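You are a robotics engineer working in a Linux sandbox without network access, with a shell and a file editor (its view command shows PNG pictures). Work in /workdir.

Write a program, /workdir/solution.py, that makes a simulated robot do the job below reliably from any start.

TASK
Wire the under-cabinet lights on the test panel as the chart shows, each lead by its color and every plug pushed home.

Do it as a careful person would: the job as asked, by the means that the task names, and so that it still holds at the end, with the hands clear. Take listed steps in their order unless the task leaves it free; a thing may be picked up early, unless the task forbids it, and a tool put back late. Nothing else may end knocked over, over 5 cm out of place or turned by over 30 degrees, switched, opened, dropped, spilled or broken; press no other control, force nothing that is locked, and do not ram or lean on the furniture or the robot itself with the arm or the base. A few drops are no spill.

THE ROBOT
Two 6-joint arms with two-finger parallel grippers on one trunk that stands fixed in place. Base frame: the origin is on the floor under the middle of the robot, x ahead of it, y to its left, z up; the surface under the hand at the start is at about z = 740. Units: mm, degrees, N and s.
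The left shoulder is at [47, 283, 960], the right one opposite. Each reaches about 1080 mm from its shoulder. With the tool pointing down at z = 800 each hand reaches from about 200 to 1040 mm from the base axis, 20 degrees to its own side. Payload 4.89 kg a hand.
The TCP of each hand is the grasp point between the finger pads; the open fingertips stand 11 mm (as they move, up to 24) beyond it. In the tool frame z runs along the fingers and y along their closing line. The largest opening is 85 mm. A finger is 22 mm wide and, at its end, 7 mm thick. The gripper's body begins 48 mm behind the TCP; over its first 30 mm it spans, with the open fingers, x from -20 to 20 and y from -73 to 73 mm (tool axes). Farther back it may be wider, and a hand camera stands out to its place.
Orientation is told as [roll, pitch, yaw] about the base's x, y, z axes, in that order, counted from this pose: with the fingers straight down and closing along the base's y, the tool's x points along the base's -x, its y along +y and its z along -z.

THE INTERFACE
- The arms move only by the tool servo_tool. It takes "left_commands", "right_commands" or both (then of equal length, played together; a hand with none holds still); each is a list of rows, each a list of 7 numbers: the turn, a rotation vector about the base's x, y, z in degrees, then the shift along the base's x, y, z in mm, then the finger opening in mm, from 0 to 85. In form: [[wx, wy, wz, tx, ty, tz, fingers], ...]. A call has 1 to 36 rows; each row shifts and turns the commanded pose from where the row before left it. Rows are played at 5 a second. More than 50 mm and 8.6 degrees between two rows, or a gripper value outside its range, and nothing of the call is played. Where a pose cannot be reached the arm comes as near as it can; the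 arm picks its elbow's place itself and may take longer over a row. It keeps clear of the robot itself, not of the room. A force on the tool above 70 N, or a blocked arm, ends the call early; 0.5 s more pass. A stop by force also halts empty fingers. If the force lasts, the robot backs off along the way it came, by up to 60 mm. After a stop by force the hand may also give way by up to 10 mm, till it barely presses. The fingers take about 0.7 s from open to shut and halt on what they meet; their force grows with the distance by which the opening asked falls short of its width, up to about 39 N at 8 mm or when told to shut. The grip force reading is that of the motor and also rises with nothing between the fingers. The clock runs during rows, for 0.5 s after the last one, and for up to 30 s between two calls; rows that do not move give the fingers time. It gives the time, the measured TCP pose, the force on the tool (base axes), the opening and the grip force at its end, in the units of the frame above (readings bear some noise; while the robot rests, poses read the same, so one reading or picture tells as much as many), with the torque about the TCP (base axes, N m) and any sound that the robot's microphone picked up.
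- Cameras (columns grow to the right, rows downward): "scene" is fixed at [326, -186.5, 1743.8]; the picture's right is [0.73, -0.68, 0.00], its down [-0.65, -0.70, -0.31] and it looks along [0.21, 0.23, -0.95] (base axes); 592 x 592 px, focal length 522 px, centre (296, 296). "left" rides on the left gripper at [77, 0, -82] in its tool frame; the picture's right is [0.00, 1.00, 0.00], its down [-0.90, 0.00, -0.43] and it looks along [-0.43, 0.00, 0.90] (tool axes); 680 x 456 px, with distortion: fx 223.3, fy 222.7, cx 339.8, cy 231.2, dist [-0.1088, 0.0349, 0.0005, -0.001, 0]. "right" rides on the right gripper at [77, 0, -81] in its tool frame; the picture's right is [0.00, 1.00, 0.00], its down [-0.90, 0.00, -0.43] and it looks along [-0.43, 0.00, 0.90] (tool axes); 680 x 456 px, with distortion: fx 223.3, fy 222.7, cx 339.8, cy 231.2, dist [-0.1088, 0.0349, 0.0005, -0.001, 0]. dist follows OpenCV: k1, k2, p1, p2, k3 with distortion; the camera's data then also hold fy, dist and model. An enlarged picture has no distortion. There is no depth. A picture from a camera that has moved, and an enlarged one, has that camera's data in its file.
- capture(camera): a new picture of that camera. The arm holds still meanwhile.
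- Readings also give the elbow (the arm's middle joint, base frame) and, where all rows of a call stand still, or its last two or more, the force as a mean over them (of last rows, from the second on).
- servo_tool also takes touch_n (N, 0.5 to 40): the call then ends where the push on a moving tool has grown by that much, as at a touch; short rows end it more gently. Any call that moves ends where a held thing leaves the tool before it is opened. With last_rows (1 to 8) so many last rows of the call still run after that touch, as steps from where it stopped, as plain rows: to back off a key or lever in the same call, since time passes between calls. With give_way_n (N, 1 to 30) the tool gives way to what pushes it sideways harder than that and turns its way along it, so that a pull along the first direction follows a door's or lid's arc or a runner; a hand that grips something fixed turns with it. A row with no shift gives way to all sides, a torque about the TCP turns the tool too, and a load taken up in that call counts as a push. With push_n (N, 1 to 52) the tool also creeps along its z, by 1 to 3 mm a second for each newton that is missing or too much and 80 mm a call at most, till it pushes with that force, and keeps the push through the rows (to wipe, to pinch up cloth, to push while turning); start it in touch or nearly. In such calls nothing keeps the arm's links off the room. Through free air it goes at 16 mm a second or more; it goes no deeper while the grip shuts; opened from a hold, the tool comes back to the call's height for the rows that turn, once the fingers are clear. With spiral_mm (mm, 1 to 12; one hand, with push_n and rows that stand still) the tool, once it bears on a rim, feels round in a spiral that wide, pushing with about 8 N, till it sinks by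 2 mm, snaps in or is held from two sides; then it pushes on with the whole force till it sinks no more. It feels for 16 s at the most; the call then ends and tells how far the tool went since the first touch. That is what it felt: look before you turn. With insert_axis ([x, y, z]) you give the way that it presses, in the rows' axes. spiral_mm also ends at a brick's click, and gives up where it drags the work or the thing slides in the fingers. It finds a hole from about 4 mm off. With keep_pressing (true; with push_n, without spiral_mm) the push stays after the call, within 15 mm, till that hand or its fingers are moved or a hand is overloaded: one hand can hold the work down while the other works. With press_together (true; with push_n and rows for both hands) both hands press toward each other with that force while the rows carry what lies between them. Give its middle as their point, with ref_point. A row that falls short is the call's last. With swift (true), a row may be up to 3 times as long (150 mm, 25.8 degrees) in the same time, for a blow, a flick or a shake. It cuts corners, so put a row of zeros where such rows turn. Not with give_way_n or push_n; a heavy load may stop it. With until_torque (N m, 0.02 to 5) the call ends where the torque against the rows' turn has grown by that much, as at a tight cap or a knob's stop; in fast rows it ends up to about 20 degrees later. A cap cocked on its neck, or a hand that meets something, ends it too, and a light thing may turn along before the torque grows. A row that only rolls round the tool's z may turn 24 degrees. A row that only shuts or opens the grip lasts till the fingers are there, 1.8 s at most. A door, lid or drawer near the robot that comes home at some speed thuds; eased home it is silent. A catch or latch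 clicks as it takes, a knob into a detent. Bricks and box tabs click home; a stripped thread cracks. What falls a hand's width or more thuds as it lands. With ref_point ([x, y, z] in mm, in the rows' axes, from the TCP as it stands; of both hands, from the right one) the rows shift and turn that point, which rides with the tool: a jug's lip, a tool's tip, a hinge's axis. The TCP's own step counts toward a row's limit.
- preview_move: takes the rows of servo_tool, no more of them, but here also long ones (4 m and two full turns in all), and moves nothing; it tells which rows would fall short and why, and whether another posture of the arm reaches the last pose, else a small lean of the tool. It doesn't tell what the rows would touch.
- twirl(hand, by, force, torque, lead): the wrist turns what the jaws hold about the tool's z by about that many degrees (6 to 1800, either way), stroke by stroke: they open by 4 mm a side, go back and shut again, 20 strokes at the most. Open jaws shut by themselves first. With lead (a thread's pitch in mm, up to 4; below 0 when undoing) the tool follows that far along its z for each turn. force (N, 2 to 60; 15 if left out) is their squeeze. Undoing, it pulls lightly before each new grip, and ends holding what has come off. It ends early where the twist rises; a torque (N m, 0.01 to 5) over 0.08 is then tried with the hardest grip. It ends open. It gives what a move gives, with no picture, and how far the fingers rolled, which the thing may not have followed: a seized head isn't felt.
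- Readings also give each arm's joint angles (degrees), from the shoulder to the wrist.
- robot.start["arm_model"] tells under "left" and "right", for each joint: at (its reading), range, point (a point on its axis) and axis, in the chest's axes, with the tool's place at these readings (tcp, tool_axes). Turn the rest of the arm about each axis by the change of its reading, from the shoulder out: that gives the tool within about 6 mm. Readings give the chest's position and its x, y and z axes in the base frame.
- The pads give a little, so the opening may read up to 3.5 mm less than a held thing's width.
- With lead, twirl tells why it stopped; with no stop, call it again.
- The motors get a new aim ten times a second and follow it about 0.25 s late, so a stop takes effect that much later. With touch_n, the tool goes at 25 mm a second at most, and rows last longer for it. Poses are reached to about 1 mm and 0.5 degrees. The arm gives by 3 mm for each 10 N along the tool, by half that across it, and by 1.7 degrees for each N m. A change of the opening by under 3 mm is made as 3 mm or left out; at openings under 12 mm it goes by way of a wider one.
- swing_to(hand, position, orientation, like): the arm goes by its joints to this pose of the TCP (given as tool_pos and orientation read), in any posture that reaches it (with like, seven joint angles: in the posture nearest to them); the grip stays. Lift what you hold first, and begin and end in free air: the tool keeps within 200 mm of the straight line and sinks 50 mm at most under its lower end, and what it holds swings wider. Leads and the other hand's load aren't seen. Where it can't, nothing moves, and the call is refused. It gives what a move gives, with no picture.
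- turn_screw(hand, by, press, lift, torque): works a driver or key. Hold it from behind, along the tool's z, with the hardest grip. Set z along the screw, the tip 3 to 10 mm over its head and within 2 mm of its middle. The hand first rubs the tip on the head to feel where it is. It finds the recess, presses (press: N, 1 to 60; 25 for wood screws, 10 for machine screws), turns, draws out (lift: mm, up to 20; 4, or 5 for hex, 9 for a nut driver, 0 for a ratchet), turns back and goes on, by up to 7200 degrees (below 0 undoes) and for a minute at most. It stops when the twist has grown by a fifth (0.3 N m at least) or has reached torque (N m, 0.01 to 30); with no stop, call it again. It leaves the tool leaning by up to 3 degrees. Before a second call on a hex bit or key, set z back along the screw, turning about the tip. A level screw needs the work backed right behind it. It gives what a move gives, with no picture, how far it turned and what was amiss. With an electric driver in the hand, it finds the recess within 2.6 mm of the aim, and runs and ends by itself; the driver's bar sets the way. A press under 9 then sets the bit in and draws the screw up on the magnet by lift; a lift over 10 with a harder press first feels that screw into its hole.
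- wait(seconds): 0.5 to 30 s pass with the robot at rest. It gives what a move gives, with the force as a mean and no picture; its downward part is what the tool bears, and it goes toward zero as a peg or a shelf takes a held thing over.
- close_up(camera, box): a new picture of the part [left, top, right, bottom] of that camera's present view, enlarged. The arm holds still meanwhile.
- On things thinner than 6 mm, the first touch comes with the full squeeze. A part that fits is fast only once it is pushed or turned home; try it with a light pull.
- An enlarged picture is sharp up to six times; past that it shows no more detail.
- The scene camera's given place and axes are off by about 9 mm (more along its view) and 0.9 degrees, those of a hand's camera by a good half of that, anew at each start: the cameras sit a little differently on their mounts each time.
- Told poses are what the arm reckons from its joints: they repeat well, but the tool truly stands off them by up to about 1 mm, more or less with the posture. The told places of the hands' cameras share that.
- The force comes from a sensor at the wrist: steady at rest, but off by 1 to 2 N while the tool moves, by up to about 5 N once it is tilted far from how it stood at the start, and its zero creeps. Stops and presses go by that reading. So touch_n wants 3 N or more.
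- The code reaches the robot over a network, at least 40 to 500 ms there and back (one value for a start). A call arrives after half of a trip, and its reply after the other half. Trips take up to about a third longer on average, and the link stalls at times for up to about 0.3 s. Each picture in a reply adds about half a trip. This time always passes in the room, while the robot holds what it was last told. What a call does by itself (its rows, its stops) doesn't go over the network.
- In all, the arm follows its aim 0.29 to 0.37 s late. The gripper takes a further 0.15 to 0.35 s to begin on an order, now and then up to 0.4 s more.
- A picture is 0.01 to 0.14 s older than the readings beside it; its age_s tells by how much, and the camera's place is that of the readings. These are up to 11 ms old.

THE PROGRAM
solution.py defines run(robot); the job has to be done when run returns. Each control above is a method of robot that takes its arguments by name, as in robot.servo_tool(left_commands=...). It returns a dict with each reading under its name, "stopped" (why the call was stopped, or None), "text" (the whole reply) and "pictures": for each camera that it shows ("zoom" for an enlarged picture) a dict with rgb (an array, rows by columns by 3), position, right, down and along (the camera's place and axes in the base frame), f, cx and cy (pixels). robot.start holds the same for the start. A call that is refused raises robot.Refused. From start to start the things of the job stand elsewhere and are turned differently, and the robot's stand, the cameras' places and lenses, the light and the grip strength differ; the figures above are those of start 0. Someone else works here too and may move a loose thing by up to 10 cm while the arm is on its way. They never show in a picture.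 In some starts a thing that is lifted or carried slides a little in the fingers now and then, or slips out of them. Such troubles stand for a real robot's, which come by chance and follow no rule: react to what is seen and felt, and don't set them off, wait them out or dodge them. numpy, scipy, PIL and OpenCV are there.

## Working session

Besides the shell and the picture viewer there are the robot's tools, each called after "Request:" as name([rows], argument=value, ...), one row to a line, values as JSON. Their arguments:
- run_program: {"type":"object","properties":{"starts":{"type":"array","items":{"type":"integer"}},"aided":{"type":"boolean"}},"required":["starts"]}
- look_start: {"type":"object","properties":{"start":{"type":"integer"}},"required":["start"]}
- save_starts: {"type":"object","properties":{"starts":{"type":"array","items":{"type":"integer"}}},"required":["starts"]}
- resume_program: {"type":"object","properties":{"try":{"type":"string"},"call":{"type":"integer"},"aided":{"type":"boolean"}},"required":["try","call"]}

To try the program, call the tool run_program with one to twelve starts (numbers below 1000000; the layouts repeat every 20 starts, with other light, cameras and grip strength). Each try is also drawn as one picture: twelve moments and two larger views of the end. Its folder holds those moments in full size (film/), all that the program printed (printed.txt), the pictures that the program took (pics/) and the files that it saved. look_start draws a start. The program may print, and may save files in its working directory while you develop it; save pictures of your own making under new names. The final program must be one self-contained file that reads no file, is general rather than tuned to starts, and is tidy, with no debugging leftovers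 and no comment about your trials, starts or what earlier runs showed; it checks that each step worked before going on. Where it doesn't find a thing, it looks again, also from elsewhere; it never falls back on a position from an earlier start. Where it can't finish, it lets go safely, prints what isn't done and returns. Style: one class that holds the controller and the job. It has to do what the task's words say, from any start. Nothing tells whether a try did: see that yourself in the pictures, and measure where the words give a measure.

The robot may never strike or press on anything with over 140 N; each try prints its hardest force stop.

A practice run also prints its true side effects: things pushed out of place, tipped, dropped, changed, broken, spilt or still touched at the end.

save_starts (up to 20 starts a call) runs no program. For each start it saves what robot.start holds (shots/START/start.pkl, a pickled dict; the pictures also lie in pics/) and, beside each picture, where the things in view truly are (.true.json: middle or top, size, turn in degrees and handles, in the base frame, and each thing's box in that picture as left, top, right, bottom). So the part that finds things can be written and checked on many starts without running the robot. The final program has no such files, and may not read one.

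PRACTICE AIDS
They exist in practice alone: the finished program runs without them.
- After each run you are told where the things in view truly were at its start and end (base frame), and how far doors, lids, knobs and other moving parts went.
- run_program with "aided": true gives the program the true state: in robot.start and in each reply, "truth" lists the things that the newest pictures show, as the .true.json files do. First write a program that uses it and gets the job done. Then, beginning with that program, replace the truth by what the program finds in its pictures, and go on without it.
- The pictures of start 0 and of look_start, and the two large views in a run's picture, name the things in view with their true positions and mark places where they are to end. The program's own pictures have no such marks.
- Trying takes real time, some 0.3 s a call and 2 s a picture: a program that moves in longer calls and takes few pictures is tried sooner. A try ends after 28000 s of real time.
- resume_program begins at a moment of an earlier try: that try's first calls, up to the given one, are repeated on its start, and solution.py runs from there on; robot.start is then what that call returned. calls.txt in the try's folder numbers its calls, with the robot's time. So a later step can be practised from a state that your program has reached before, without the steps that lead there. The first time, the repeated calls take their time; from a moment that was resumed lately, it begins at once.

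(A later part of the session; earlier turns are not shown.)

```bash
cd /workdir; ls; ls dev; cat dev/core.py
```

```text
dev
pics
runs
shots
solution.py
start0
base.py
core.py
dbg.py
geo.py
mont.py
off.py
see.py
t1.py
t2.py
t3.py
t4.py
t5.py
t6.py
tail_collect.py
tail_x.py
"""Wires the under-cabinet light test panel as its chart shows.

Positions are in the panel's frame unless they are said to be in the base frame: the origin
is on the bench under the dimmer's socket 1, u points into the sockets, v runs along their row
to the robot's left and h is the height over the bench. A pose is [u, v, h, roll, pitch, yaw].
"""
import itertools

import cv2
import numpy as np
from scipy import ndimage
from scipy.optimize import least_squares
from scipy.spatial.transform import Rotation

SOCKETS = {"DRIVER": 235, "SENSOR": 155, "POWER": 80, "DOOR": 40, "1": 0, "2": -40, "3": -80,
           "SINK": -165, "RANGE": -260, "PANTRY": -355}
CHART = [("white", "3", "PANTRY"), ("white", "1", "RANGE"), ("white", "2", "SINK"),
         ("yellow", "SENSOR", "DOOR"), ("black", "DRIVER", "POWER")]
COLOURS = ("white", "yellow", "black")
SIDES = {"left": 1, "right": -1}

BENCH_Z = 740
SOCKET_H = 30
PLUG_RADIUS = 6
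PLUG_BODY = 14
PLUG_END = 24
CORD_LENGTH = 376
FINGER_REACH = 23.5
WRIST_OFFSET = 133
MAP_U = (-500, 10)
MAP_V = (-560, 520)


class LightWiring:
    """The controller and the job."""

    def __init__(self, robot):
        self.robot = robot
        self.reading = robot.start
        self.aim = {hand: self.measured(hand) for hand in SIDES}
        self.gap = {hand: 85 for hand in SIDES}
        self.frame = {hand: np.array([0.0, 0.0, BENCH_Z, 0.0]) for hand in SIDES}
        self.mount = {hand: np.zeros(6) for hand in SIDES}
        self.active = None
        self.seated = {}

    # ------------------------------------------------------------------ geometry

    @staticmethod
    def heading(degrees):
        angle = np.radians(degrees)
        return np.stack([np.cos(angle), np.sin(angle)], -1)

    @staticmethod
    def wrap(degrees, period=360):
        return (degrees + period / 2) % period - period / 2

    @staticmethod
    def turned(points, degrees):
        """The points turned about the vertical."""
        points = np.array(points, float)
        cos, sin = np.cos(np.radians(degrees)), np.sin(np.radians(degrees))
        points[..., :2] = points[..., :2] @ np.array([[cos, sin], [-sin, cos]])
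        return points

    @staticmethod
    def grid(first, second):
        return np.stack(np.meshgrid(first, second, indexing="ij"), -1).astype(float)

    @staticmethod
    def at_height(points, height):
        points = np.asarray(points, float)
        return np.concatenate([points, np.full_like(points[..., :1], height)], -1)

    # ------------------------------------------------------------------ motion

    def measured(self, hand):
        """The hand's pose in the base frame."""
        return np.array([*self.reading[hand + "_tool_pos"], *self.reading[hand + "_orientation"]], float)

    def pose(self, hand):
        pose, frame = self.measured(hand), self.frame[hand]
        return np.array([*self.turned(pose[:3] - frame[:3], -frame[3]), *pose[3:5], pose[5] - frame[3]])

    def to_base(self, hand, pose):
        frame = self.frame[hand]
        return np.array([*(self.turned(pose[:3], frame[3]) + frame[:3]), *pose[3:5], pose[5] + frame[3]])

    def servo(self, hand, rows, **options):
        self.reading = self.robot.servo_tool(**{hand + "_commands": rows}, **options)
        done = not self.reading["stopped"] and "out of reach" not in self.reading["text"]
        if not done:
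            self.aim[hand] = self.measured(hand)
        return done

    def move(self, hand, *poses, step=45, settle=1, **options):
        """Goes through the poses in rows of at most `step` mm. False if it was stopped."""
        track = [self.aim[hand]]
        for pose in poses:
            goal = self.to_base(hand, pose)
            way = goal - track[-1]
            count = max(np.linalg.norm(way[:3]) / step, np.abs(way[3:]).sum() / 8, 1)
            track.extend(np.linspace(track[-1], goal, int(np.ceil(count)) + 1)[1:])
        track = np.array(track + [track[-1]] * settle)
        turns = Rotation.from_euler("xyz", track[:, 3:], degrees=True)
        rows = np.column_stack([(turns[1:] * turns[:-1].inv()).as_rotvec(degrees=True),
                                np.diff(track[:, :3], axis=0), np.full(len(track) - 1, self.gap[hand])])
        self.aim[hand] = track[-1]
        return all(self.servo(hand, rows[k:k + 36].tolist(), **options) for k in range(0, len(rows), 36))

    def grip(self, hand, gap):
        """Sets the opening and returns what it reads afterwards."""
        self.gap[hand] = gap
        self.servo(hand, [[0, 0, 0, 0, 0, 0, gap]] * 3)
        return self.reading[hand + "_finger_gap"]

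    def travel(self, hand, pose):
        """Takes the empty hand to the pose at a safe height, the other hand out of its way."""
        if self.active not in (None, hand):
            self.rest(self.active)
        self.active = hand
        start, pose = self.pose(hand), np.array(pose, float)
        way = []
        if np.linalg.norm(pose[:2] - start[:2]) > 120 or abs(pose[5] - start[5]) > 45:
            way = [[*p[:2], 150, *p[3:]] for p in (start, pose) if p[2] < 150]
        elif start[2] < 95:
            way = [[*start[:2], 95, *start[3:]]]
        return self.move(hand, *way, pose)

    def reaches(self, hand, *poses):
        """Whether the arm, with the tool pointing down, has the reach and the wrist turn for the poses."""
        base = np.add(self.robot.start["chest position"], self.robot.start["arm_model"][hand]["point"][0])
        for pose in poses:
            x, y, _, _, _, yaw = self.to_base(hand, np.array(pose, float))
            ahead, inward = x - base[0], (base[1] - y) * SIDES[hand]
            distance = np.hypot(ahead, inward)
            if not 270 < distance < 960:
                return False
            shoulder = np.degrees(np.arctan2(inward, ahead) - np.arcsin(WRIST_OFFSET / distance))
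            if abs(shoulder + SIDES[hand] * yaw) > 168:
                return False
        return True

    def hands_for(self, v):
        """Both hands, first the one that best serves that part of the bench."""
        return sorted(SIDES, key=lambda hand: -SIDES[hand] * (v + self.frame[hand][1]) - 100 * (hand == self.active))

    def rest(self, hand):
        frame, start = self.frame[hand], self.pose(hand)
        place = self.turned(np.array([430, 520 * SIDES[hand], BENCH_Z + 380]) - frame[:3], -frame[3])
        self.move(hand, [*start[:2], max(start[2], 220), *start[3:]], [*place, 0, 0, 0], settle=0)

    # ------------------------------------------------------------------ cameras

    def camera(self, view, mount=None, frame=None):
        """Place and axes of the camera that took the view, corrected for its mounting."""
        mount = self.mount[view["hand"]] if mount is None else mount
        frame = self.frame[view["hand"]] if frame is None else frame
        axes = Rotation.from_matrix(np.array([view["right"], view["down"], view["along"]]).T)
        place = view["position"] + axes.apply(mount[:3])
        axes = (axes * Rotation.from_rotvec(mount[3:], degrees=True)).as_matrix()
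        return self.turned(place - frame[:3], -frame[3]), self.turned(axes.T, -frame[3]).T

    def project(self, view, points, mount=None, frame=None):
        place, axes = self.camera(view, mount, frame)
        rays = (np.asarray(points, float) - place) @ axes
        x, y = (rays[..., k] / np.maximum(rays[..., 2], 1) for k in (0, 1))
        if "dist" in view:
            k1, k2, p1, p2, k3 = view["dist"]
            r2 = x * x + y * y
            gain = 1 + r2 * (k1 + r2 * (k2 + r2 * k3))
            x, y = (x * gain + 2 * p1 * x * y + p2 * (r2 + 2 * x * x),
                    y * gain + 2 * p2 * x * y + p1 * (r2 + 2 * y * y))
        return np.stack([view["f"] * x + view["cx"], view.get("fy", view["f"]) * y + view["cy"]], -1) - 0.5

    def rectify(self, view, points):
        """The view's colours at a grid of points, and which of the points it shows."""
        pixels = self.project(view, points).astype(np.float32)
        shown = ((pixels >= 0) & (pixels <= np.array(view["rgb"].shape[1::-1]) - 1)).all(-1)
        return cv2.remap(view["rgb"], pixels, None, cv2.INTER_LINEAR, borderMode=cv2.BORDER_REPLICATE), shown

    def capture(self, hand):
        return {**self.robot.capture(camera=hand)["pictures"][hand], "hand": hand}

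    def close_up(self, hand, points):
        """An enlarged picture that covers the points."""
        first = self.robot.start["pictures"][hand]
        then, now = (Rotation.from_euler("xyz", reading[hand + "_orientation"], degrees=True)
                     for reading in (self.robot.start, self.reading))
        turn = now * then.inv()
        view = {**first, "hand": hand, **{k: turn.apply(first[k]) for k in ("right", "down", "along")},
                "position": self.measured(hand)[:3] + turn.apply(
                    np.subtract(first["position"], self.robot.start[hand + "_tool_pos"]))}
        pixels = self.project(view, points).reshape(-1, 2)
        size = np.array(first["rgb"].shape[1::-1])
        low = np.clip(pixels.min(0) - 2, 0, size - 40)
        high = np.clip(pixels.max(0) + 3, low + 40, size)
        box = [int(k) for k in (*low, *high)]
        return {**self.robot.close_up(camera=hand, box=box)["pictures"]["zoom"], "hand": hand}

    # ------------------------------------------------------------------ the panel

    def panel_outline(self, view):
        """Matches the devices' light and dark tops in a view from above: score, u, v and yaw."""
        cell = 3
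        ground = self.grid(np.arange(350, 1000, cell), np.arange(-750, 750, cell))
        picture, _ = self.rectify(view, self.at_height(ground, SOCKET_H + 20))
        light = cv2.GaussianBlur(picture.min(2).astype(np.float32), (0, 0), 1)
        span = self.grid(np.arange(-120, 160, cell), np.arange(-420, 380, cell))
        best = (-1, 0, 0, 0)
        for yaw in range(-20, 21, 2):
            u, v = np.moveaxis(self.turned(span, -yaw), -1, 0)
            model = np.full(u.shape, 0.4, np.float32)
            model[(abs(u - 30) < 30) & (abs(v) < 100)] = 1
            model[(abs(u - 30) < 30) & (abs(v - 265) < 55)] = 0
            for name in ("SINK", "RANGE", "PANTRY"):
                model[(abs(u - 35) < 35) & (abs(v - SOCKETS[name]) < 35)] = 0.6
                model[np.hypot(u - 42, v - SOCKETS[name]) < 25] = 1
            mask = ((abs(u - 30) < 48) & (v > -405) & (v < 340)).astype(np.float32)
            score = np.nan_to_num(cv2.matchTemplate(light, model, cv2.TM_CCOEFF_NORMED, mask=mask), posinf=0)
            index = np.unravel_index(score.argmax(), score.shape)
            best = max(best, (score[index], *(ground[index] - span[0, 0]), yaw))
        return best

    def find_panel(self):
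        for hand in SIDES:
            self.gap[hand] = 85
            self.rest(hand)
        for hand, u, v in (("left", 560, 0), ("right", 620, -100), ("left", 660, 150), ("right", 480, 0)):
            if self.travel(hand, [u, v, 420, 0, 0, 0]):
                score, u, v, yaw = self.panel_outline(self.capture(hand))
                if score > 0.6:
                    self.frame = {side: np.array([u, v, BENCH_Z, yaw], float) for side in SIDES}
                    return True
        return False

    def spot_sockets(self, view, names, reach):
        """The pixels of those of the named sockets that show within `reach` mm of their place."""
        cell, radius = 0.25, 6
        ring = np.linalg.norm(self.grid(*[np.arange(-radius, radius + cell, cell)] * 2), axis=-1)
        model = np.clip((ring - 3.1) / 1.2 + 0.5, 0, 1).astype(np.float32)
        mask = (ring < radius).astype(np.float32)
        span = np.arange(-reach - radius, reach + radius + cell / 2, cell)
        found = {}
        for name in names:
            face = np.insert(self.grid(span + SOCKETS[name], span + SOCKET_H), 0, 0, axis=-1)
            picture, shown = self.rectify(view, face)
            score = cv2.matchTemplate(picture.mean(2).astype(np.float32), model, cv2.TM_CCOEFF_NORMED, mask=mask)
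            score = np.nan_to_num(score, posinf=0)
            i, j = np.unravel_index(score.argmax(), score.shape)
            if score[i, j] < 0.85 or min(i, j) == 0 or max(i, j) == len(score) - 1:
                continue
            if shown[i:i + len(model), j:j + len(model)].all():
                shift = [0.5 * (a - c) / min(a - 2 * b + c, -1e-9)
                         for a, b, c in (score[i - 1:i + 2, j], score[i, j - 1:j + 2])]
                found[name] = face[i, j] + [0, *(radius + cell * np.array(shift))]
        return found

    def fit_mount(self, hand, sightings):
        """Fits the camera's mounting and the panel's frame to the sockets seen; the mean error."""
        start = self.frame[hand].copy()

        def errors(values):
            mount, frame = values[:6], values[6:]
            seen = [(self.project(view, points, mount, frame) - pixels).ravel() for view, points, pixels in sightings]
            return np.concatenate([*seen, mount[:3] * 0.03, mount[3:] * 0.3,
                                   (frame - [*start[:2], BENCH_Z, start[3]]) * [0.01, 0.01, 0.1, 0.05]])

        fit = least_squares(errors, np.r_[self.mount[hand], start], loss="soft_l1", f_scale=0.5)
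        self.mount[hand], self.frame[hand] = fit.x[:6], fit.x[6:]
        return np.abs(fit.fun[:-10]).mean()

    def calibrate(self, hand):
        """Looks at the sockets from several sides to learn how the hand's camera sits."""
        poses = [[-35, 0, 120, 0, -25, 0], [-25, 0, 105, 0, 0, 0], [-20, 0, 100, 0, -5, 40],
                 [-20, 0, 100, 0, -5, -40], [-25, 160 * SIDES[hand], 100, 0, -25, 0],
                 [-25, 40 + 260 * min(SIDES[hand], 0) - 200 * max(SIDES[hand], 0), 100, 0, -10, 0],
                 [-30, 0, 100, 20, -15, 0], [-30, 0, 100, -20, -15, 0], [-50, 40, 130, 0, -10, 25]]
        sightings = []
        for pose in poses:
            if not self.travel(hand, pose):
                continue
            view = self.capture(hand)
            near = [name for name, v in SOCKETS.items() if abs(v - self.camera(view)[0][1]) < 135]
            found = self.spot_sockets(view, near, 12 if len(sightings) > 3 else 18)
            if len(found) >= 3:
                points = np.array([[0, SOCKETS[name], SOCKET_H] for name in found])
                sightings.append((view, points, self.project(view, list(found.values()))))
                error = self.fit_mount(hand, sightings)
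        return len(sightings) >= 5 and error < 0.5

    # ------------------------------------------------------------------ seeing the leads

    def overlook(self, hand):
        """Enlarged pictures that together cover the bench before the panel."""
        u, v = np.linspace(*MAP_U, 3), np.linspace(*MAP_V, 4)
        return [self.close_up(hand, self.at_height(self.grid(u[i:i + 2] + [-10, 10], v[j:j + 2] + [-10, 10]), 0))
                for i in range(2) for j in range(3)]
```

```bash
cd /workdir; cat dev/see.py; cat dev/dbg.py; cat dev/off.py; cat dev/t6.py; cat dev/tail_x.py; cat dev/mont.py
```

```text
    @staticmethod
    def colour_maps(picture, cell):
        """How much each pixel of a view from above looks like a lead of each colour, 0 to 1."""
        shrink = max(1, round(2 / cell))
        small = cv2.resize(picture, None, fx=1 / shrink, fy=1 / shrink, interpolation=cv2.INTER_AREA)
        ground = cv2.resize(cv2.medianBlur(small, 25), picture.shape[1::-1]).astype(np.float32)
        smooth = cv2.GaussianBlur(picture.astype(np.float32), (0, 0), 0.5 / cell)
        red, green, blue = np.moveaxis(np.log((smooth + 6) / (ground + 6)), -1, 0)
        tint = (red + green) / 2 - blue
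        yellow = np.clip((tint - 0.25) / 0.6, 0, 1)
        headroom = np.clip(0.8 * np.log(256 / (ground.max(2) + 6)), 0.1, 0.4)
        maps = {"white": np.clip((np.minimum(green, blue) / headroom - 0.25) / 0.75, 0, 1) * (1 - yellow),
                "yellow": yellow,
                "black": np.clip((-np.maximum(red, green) - 0.4) / 0.5, 0, 1)}
        return maps, ground

    def mosaic(self, views):
        """Colour maps of the bench at 1 mm a pixel, and where it is bare bench top."""
        points = self.at_height(self.grid(np.arange(*MAP_U), np.arange(*MAP_V)), 3)
        maps = {name: np.zeros(points.shape[:2], np.float32) for name in COLOURS}
        ground = np.zeros(points.shape, np.float32)
        depth = np.zeros(points.shape[:2], np.float32)
        for view in views:
            picture, shown = self.rectify(view, points)
            part, part_ground = self.colour_maps(picture, 1)
            inside = cv2.distanceTransform(shown.astype(np.uint8), cv2.DIST_L1, 3)
            better = inside > depth
            depth[better] = inside[better]
            if better.any():
                ground[better] = part_ground[better] / np.median(part_ground[better], axis=0).clip(1)
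            for name in maps:
                maps[name][better] = part[name][better]
        grey = (np.abs(np.log((ground[..., 0] + 0.02) / (ground[..., 2] + 0.02))) < 0.25) & (ground[..., 1] > 0.25)
        labels, _ = ndimage.label(ndimage.binary_opening(grey, np.ones((9, 9))))
        maps["bench"] = ndimage.binary_fill_holes(labels == np.bincount(labels[labels > 0], minlength=2).argmax())
        return maps

    @staticmethod
    def sampler(image, corner=(MAP_U[0], MAP_V[0]), cell=1):
        """A function that reads the map at points [u, v]."""
        image = image.astype(np.float32)
        return lambda points: ndimage.map_coordinates(
            image, np.moveaxis((np.asarray(points) - corner) / cell, -1, 0), order=1)

    def fit_plug(self, read, guess, stages):
        """The plug outline [u, v, yaw] near the guess that best fits a colour map, and how well.

        Each stage is (reach, step) of the search in mm and (reach, step) in degrees.
        """
        spots = self.grid(np.arange(-32.5, 33, 1.25), np.arange(-9.375, 9.5, 1.25)).reshape(-1, 2)
        along, across = spots[:, 0], np.abs(spots[:, 1])
        body = (np.abs(along) < PLUG_BODY) & (across < PLUG_RADIUS)
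        tail = (along < -PLUG_BODY) & (across < np.interp(along, [-26, -24, -14], [1.5, 2.7, 4]))
        pin = (along > PLUG_BODY) & (along < PLUG_END + 1) & (across < 3.2)
        outside = ~(body | tail | pin)
        flank = outside & (np.abs(along) < PLUG_BODY)
        nose = outside & (along > PLUG_BODY) & (along < PLUG_BODY + 6) & (across < 7)
        neck = outside & (along < -PLUG_BODY) & (along > -PLUG_BODY - 6) & (across < 7.5)
        ahead = outside & (along > PLUG_END) & (across < 2)
        rim = body & ((across > 3) | (np.abs(along) > 10))
        weights = sum(share * part / part.sum() for share, part in (
            (0.25, body), (0.55, rim), (0.2, tail), (-0.5, flank), (-0.25, nose), (-0.15, neck), (-0.1, ahead)))
        spots, weights = spots[weights != 0], weights[weights != 0]
        best = np.array(guess, float)
        for reach, step, turn, notch in stages:
            places = best[:2] + self.grid(*[np.arange(-reach, reach + step / 2, step)] * 2).reshape(-1, 2)
            yaws = best[2] + np.arange(-turn, turn + notch / 2, notch)
            scores = np.array([read(places[:, None] + self.turned(spots, yaw)) @ weights for yaw in yaws])
            k, n = np.unravel_index(scores.argmax(), scores.shape)
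            best = np.array([*places[n], self.wrap(yaws[k])])
        return best, scores.max()

    def find_plugs(self, maps, colour):
        """The loose plugs of that colour as (fit, [u, v, yaw]), the best first."""
        thick = cv2.GaussianBlur(maps[colour], (0, 0), 4) * ndimage.binary_dilation(maps["bench"], iterations=8)
        peaks = np.argwhere((thick > 0.55) & (thick == ndimage.maximum_filter(thick, 11)))
        peaks = sorted(peaks, key=lambda peak: -thick[tuple(peak)])[:40]
        read, fits = self.sampler(maps[colour]), []
        for peak in peaks:
            place = peak + np.array([MAP_U[0], MAP_V[0]])
            if all(np.linalg.norm(place - plug[:2]) > 8 for _, plug in fits):
                plug, score = self.fit_plug(read, [*place, 0], [(8, 2, 175, 10), (2, 1, 8, 2)])
                fits.append((score, plug))
        plugs = []
        for score, plug in sorted(fits, key=lambda fit: -fit[0]):
            if score > 0.5 and all(np.linalg.norm(plug[:2] - other[:2]) > 11 for _, other in plugs):
                plugs.append((score, plug))
        return plugs

    def trace(self, support, plug, targets):
        """Follows the cord from a plug by a beam search that favours smooth paths of the cord's length.

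        Returns (cost, path) for the best path to each target plug, and last for the best open-ended one.
        """
        step, width = 4.0, 600
        places = np.array([plug[:2] - PLUG_END * self.heading(plug[2])])
        yaws, costs, history = np.array([plug[2] + 180.0]), np.zeros(1), []
        ends = [(np.inf, 0, 0)] * (len(targets) + 1)
        for count in range(1, int(CORD_LENGTH * 1.12 / step)):
            bends = np.arange(-48, 49, 6) if count == 1 else np.arange(-24, 25, 6)
            parents = np.repeat(np.arange(len(yaws)), len(bends))
            bends = np.tile(bends, len(yaws))
            yaws = yaws[parents] + bends
            ahead = step * self.heading(yaws)
            places = places[parents] + ahead
            costs = costs[parents] + 1 - (support(places) + support(places - ahead / 2)) / 2 + (bends / 30) ** 2
            order = costs.argsort()
            cells = np.column_stack([places / 1.5, yaws % 360 / 6])[order].round() @ [1e6, 1e2, 1]
            keep = order[np.sort(np.unique(cells, return_index=True)[1])]
            keep = keep[costs[keep] < costs[keep[0]] + 20]
            patches = (places[keep] // 12) @ [1e3, 1]
            order = patches.argsort(kind="stable")
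            rank = np.arange(len(keep)) - np.searchsorted(patches[order], patches[order])
            keep = keep[np.sort(order[rank < 12])[:width]]
            places, yaws, costs = places[keep], yaws[keep], costs[keep]
            history.append((places, parents[keep]))
            for k, target in enumerate(targets):
                miss = np.linalg.norm(places - target[:2] + PLUG_END * self.heading(target[2]), axis=1)
                total = (costs + (miss / 4) ** 2 + (self.wrap(yaws - target[2]) / 35) ** 2
                         + ((count * step - CORD_LENGTH) / 12) ** 2)
                ends[k] = min(ends[k], (total.min(), count, total.argmin()))
            if count * step <= CORD_LENGTH:
                ends[-1] = (costs[0], count, 0)
        found = []
        for total, count, index in ends:
            path = []
            for places, parents in history[:count][::-1]:
                path.append(places[index])
                index = parents[index]
            found.append((total, np.array(path[::-1])))
        return found

    def find_leads(self, maps, colour, eye):
        """The leads of that colour. Each has its cord's path, the sockets that it sits in, its loose
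        plugs, and whether both of its ends were seen. The path runs through the ends in that order."""
        links = [link[1:] for link in CHART if link[0] == colour]
        sockets = [name for link in links for name in link if name in self.seated]
        parallax = (eye[2] - 3) / (eye[2] - SOCKET_H)
        rears = [eye[:2] + parallax * ([-PLUG_BODY - PLUG_END, SOCKETS[name]] - eye[:2]) for name in sockets]
        ends = [np.array([u + PLUG_END, v, 0]) for u, v in rears]
        plugs = [(fit, plug) for fit, plug in self.find_plugs(maps, colour)
                 if all(np.linalg.norm(plug[:2] - end[:2]) > 14 for end in ends)]
        plugs = plugs[:2 * len(links) - len(sockets) + 2]
        ends += [plug for _, plug in plugs]
        worth = [40] * len(sockets) + [60 * (fit - 0.45) for fit, _ in plugs]
        other = np.maximum(*(maps[name] for name in COLOURS if name != colour))
        support = self.sampler(np.maximum(cv2.GaussianBlur(maps[colour], (0, 0), 1) / 0.8,
                                          0.8 * cv2.GaussianBlur(other, (0, 0), 1)).clip(0, 1))
        traces = [self.trace(support, end, ends) for end in ends]

        def lead(*pair):
            cost, path = traces[pair[0]][pair[1] if len(pair) == 2 else -1]
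            if len(pair) == 2 and traces[pair[1]][pair[0]][0] < cost:
                cost, path = traces[pair[1]][pair[0]][0], traces[pair[1]][pair[0]][1][::-1]
            gain = sum(worth[k] for k in pair) - (cost if len(pair) == 2 else 14 + min(cost / 4, 12))
            return {"colour": colour, "path": path, "cost": cost, "gain": gain, "ends": pair, "whole": len(pair) == 2,
                    "sockets": [sockets[k] for k in pair if k < len(sockets)],
                    "plugs": [ends[k] for k in pair if k >= len(sockets)]}

        wired = [lead(*map(sockets.index, link)) for link in links if set(link) <= set(sockets)]
        open_ends = [k for k in range(len(ends)) if all(k not in done["ends"] for done in wired)]
        options = [lead(k) for k in open_ends]
        options += [lead(i, j) for i, j in itertools.combinations(open_ends, 2) if j >= len(sockets)]
        options = [option for option in options if option["gain"] > 0]
        choices = [choice for count in range(len(links) - len(wired) + 1)
                   for choice in itertools.combinations(options, count)
                   if all(set(a["ends"]).isdisjoint(b["ends"]) for a, b in itertools.combinations(choice, 2))]
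        return wired + list(max(choices, key=lambda choice: sum(option["gain"] for option in choice)))

    def survey(self):
        """Looks over the bench, from elsewhere too if an end of a lead is missing: its maps and the leads."""
        best = None
        for hand, pose in ((self.active, [-150, -20, 490, 0, 0, 0]), ("right", [-120, -170, 450, 0, 0, 0]),
                           ("left", [-120, 130, 450, 0, 0, 0])):
            self.travel(hand, pose)
            views = self.overlook(hand)
            maps, eye = self.mosaic(views), self.camera(views[0])[0]
            leads = [lead for colour in COLOURS for lead in self.find_leads(maps, colour, eye)]
            count = sum(len(lead["ends"]) for lead in leads)
            if best is None or count > best[0]:
                best = (count, maps, leads)
            if count == len(SOCKETS):
                break
        return best[1:]

import pickle
def say(*a):
    with open('log.txt','a') as f: print(*a,file=f)
def draw(w,m,leads):
    im=np.dstack([m['white']+m['yellow'],m['white']+m['yellow'],m['white']+m['black']]).clip(0,1)*200+40*m['bench'][...,None]
    im=im.astype(np.uint8).copy()
    px=lambda p:np.round((np.array(p)[...,:2]-[MAP_U[0],MAP_V[0]])[...,::-1]).astype(np.int32)
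    for k,l in enumerate(leads):
        cv2.polylines(im,[px(l['path'])],False,[(0,255,0),(255,0,255),(0,200,255),(255,128,0),(255,0,0)][k%5],1)
        for p in l['plugs']: cv2.line(im,px(p),px(p[:2]+30*w.heading(p[2])),(255,0,0),2)
    return im[::-1,::-1,::-1].copy()
class Dev(LightWiring):
    ns=0
    def servo(s,hand,rows,**o):
        ok=super().servo(hand,rows,**o); r=s.reading
        extra=[l for l in r['text'].split('\n') if not l.startswith(('left_','right_','chest','time','left joints','right joints'))]
        say(f"  {r['time']:.0f} {hand[0]} n{len(rows)}",s.pose(hand).round(1).tolist(),r[hand+'_force'],'gap',r[hand+'_finger_gap'],o or '',*extra)
        return ok
    def overlook(s,hand):
        v=super().overlook(hand); s.ns+=1
        pickle.dump(([{k:x for k,x in q.items() if k!='rgb'}|{'jpg':cv2.imencode('.png',q['rgb'])[1]} for q in v],s.frame,s.mount,dict(s.seated)),open(f'sv{s.ns:02d}.pkl','wb'))
        return v
    def survey(s):
        m,leads=super().survey()
        cv2.imwrite(f'sv{s.ns:02d}.png',draw(s,m,leads))
        say(f'SURVEY {s.ns}',' | '.join(f"{l['colour']} {'>'.join(l['sockets'])} c{l['cost']:.0f} n{len(l['path'])*4} {[p.round().astype(int).tolist() for p in l['plugs']]}" for l in leads))
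        return m,leads
import sys,pickle,time,importlib.util
import numpy as np,cv2
def mod(*parts):
    src=''.join(open('/workdir/dev/'+p).read() for p in parts); g={'__name__':'x'}; exec(compile(src,'sol','exec'),g); return g
def make(g,frame,mount):
    w=g['LightWiring'].__new__(g['LightWiring']); w.frame=frame; w.mount=mount; w.seated={}; return w
def loadsv(g,path):
    v,frame,mount,seated=pickle.load(open(path,'rb'))
    for q in v: q['rgb']=cv2.imdecode(q['jpg'],1)
    w=make(g,frame,mount); w.seated=seated
    return w,v
import sys,glob; sys.path.insert(0,'dev')
from off import *
g=mod('core.py','see.py','dbg.py')
for f in sys.argv[1:]:
    w,v=loadsv(g,f); t=time.time()
    m=w.mosaic(v); eye=w.camera(v[0])[0]
    leads=[l for c in g['COLOURS'] for l in w.find_leads(m,c,eye)]
    print(f[5:],sum(len(l['ends']) for l in leads),round(time.time()-t,1),' '.join(f"{l['colour'][0]}{'>'.join(l['sockets'])}:c{l['cost']:.0f}/g{l['gain']:.0f}/n{len(l['path'])*4}" for l in leads))
    cv2.imwrite('pics/last.png',g['draw'](w,m,leads))

def run(robot):
    w=Dev(robot); w.find_panel(); h='left'
    w.calibrate(h); w.frame['right']=w.frame[h]
    m,leads=w.survey()
    p=min((p for l in leads if l['colour']=='white' for p in l['plugs']),key=lambda p:abs(p[1]))
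    a=p[:2]-2*w.heading(p[2]); yaw=p[2]; w.gap[h]=24
    w.travel(h,[*a,110,0,0,yaw])
    say(robot.preview_move(left_commands=[[0,0,0,-340,380,0,24],[0,0,0,900,0,0,24]])['text'])
    v=w.close_up(h,w.at_height(a+w.grid([-45,45],[-45,45]),6))
    pts=a+w.grid(*[np.arange(-50,50,.5)]*2); pic,_=w.rectify(v,w.at_height(pts,6)); maps,_=w.colour_maps(pic,.5)
    q,sc=w.fit_plug(w.sampler(maps['white'],pts[0,0],.5),p,[(6,1,10,2),(1,.25,2,.5)]); say(p,q,sc)
    a=q[:2]-2*w.heading(q[2]); yaw=q[2]
    w.move(h,[*a,32,0,0,yaw],step=25); w.move(h,[*a,15,0,0,yaw],step=2,touch_n=3); z=w.pose(h)[2]+1.3
    w.move(h,[*a,z,0,0,yaw]); w.grip(h,0); z=w.pose(h)[2]
    w.move(h,[*a,85,0,0,yaw],[-45,0,85,0,0,0],step=25)
    for dy,dz,mode in [(0,0,'s'),(0,0,'p'),(1,0,'m'),(2,0,'m'),(0,1,'m'),(0,-1,'m'),(0,2,'m'),(0,-2,'m'),(3,0,'s'),(0,3,'s'),(-2,-3,'s'),(6,0,'s')]:
        say('TEST',dy,dz,mode)
        w.move(h,[-36,dy,z+24+dz,0,0,0],step=10,settle=2)
        v=w.close_up(h,w.grid([-70,20],[-25,25])@np.array([[1,0,0],[0,1,0]])+[0,0,30]); say(w.spot_sockets(v,['1'],4))
        w.move(h,[-28,dy,z+24+dz,0,0,0],step=4)
        if mode=='m':
            w.move(h,[-10,dy,z+24+dz,0,0,0],step=1.5,touch_n=22)
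        else:
            w.servo(h,[[0]*7]*3,push_n=24,insert_axis=[1,0,0],**({'spiral_mm':4} if mode=='s' else {}))
        w.servo(h,[[0]*7]*3)
        w.aim[h]=w.measured(h); q=w.pose(h)
        for k in (2,4,6): w.move(h,[q[0]-k,q[1],q[2],0,0,0],step=1,settle=3)
        w.move(h,[-36,q[1],q[2],0,0,0],step=2)
        w.aim[h]=w.measured(h)
import sys
from PIL import Image
out,cols=sys.argv[1],int(sys.argv[2]); fs=sys.argv[3:]
ims=[Image.open(f).convert('RGB') for f in fs]
w=max(i.width for i in ims);h=max(i.height for i in ims)
W=Image.new('RGB',(w*cols,h*((len(ims)+cols-1)//cols)))
for k,i in enumerate(ims): W.paste(i,((k%cols)*w,(k//cols)*h))
W.save(out)
```

View /workdir/start0/pics/000_scene.png

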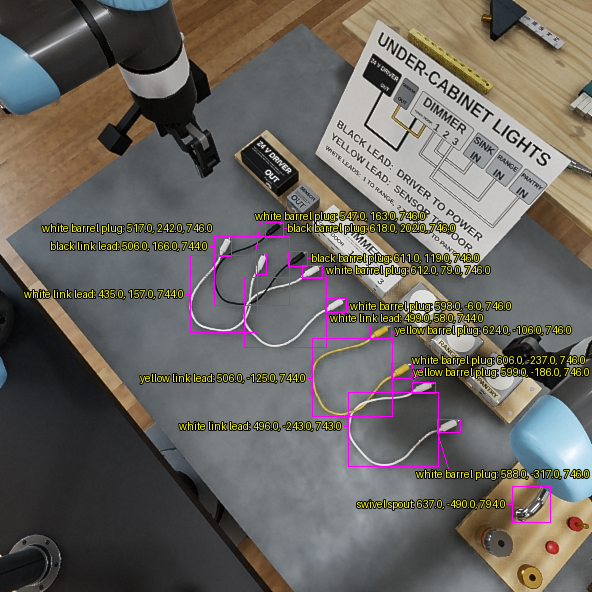

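```bash
cd /workdir; ls runs runs/*; find runs -name "sv*.pkl" | head -30; nproc; free -g
```

```text
runs:
002_start0
003_start0
003_start11
004_start0
005_start0
005_start11
005_start18
005_start5
006_start3
006_start5
007_start13

runs/002_start0:
calls.txt
film
film.png
log.pkl
pics
printed.txt
solution.py

runs/003_start0:
calls.txt
film
film.png
log.pkl
pics
printed.txt
solution.py

runs/003_start11:
calls.txt
film
film.png
log.pkl
pics
printed.txt
solution.py

runs/004_start0:
calls.txt
film
film.png
log.pkl
log.txt
pics
printed.txt
solution.py

runs/005_start0:
calls.txt
film
film.png
pics
printed.txt
rec.pkl
solution.py

runs/005_start11:
calls.txt
film
film.png
pics
printed.txt
rec.pkl
solution.py

runs/005_start18:
calls.txt
film
film.png
pics
printed.txt
rec.pkl
solution.py

runs/005_start5:
calls.txt
film
film.png
pics
printed.txt
rec.pkl
solution.py

runs/006_start3:
calls.txt
film
film.png
log.txt
pics
printed.txt
solution.py
sv01.pkl
sv01.png
sv02.pkl
sv02.png
sv03.pkl
sv03.png
sv04.pkl
sv04.png
sv05.pkl
sv05.png

runs/006_start5:
calls.txt
film
film.png
log.txt
pics
printed.txt
solution.py
sv01.pkl
sv01.png
sv02.pkl
sv02.png
sv03.pkl
sv03.png
sv04.pkl
sv04.png
sv05.pkl
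sv05.png

runs/007_start13:
calls.txt
film
film.png
log.txt
pics
printed.txt
solution.py
sv01.pkl
sv01.png
runs/006_start5/sv03.pkl
runs/006_start5/sv04.pkl
runs/006_start5/sv01.pkl
runs/006_start5/sv05.pkl
runs/006_start5/sv02.pkl
runs/007_start13/sv01.pkl
runs/006_start3/sv03.pkl
runs/006_start3/sv04.pkl
runs/006_start3/sv01.pkl
runs/006_start3/sv05.pkl
runs/006_start3/sv02.pkl
2
               total        used        free      shared  buff/cache   available
Mem:               3           0           3           0           0           3
Swap:              0           0           0
```

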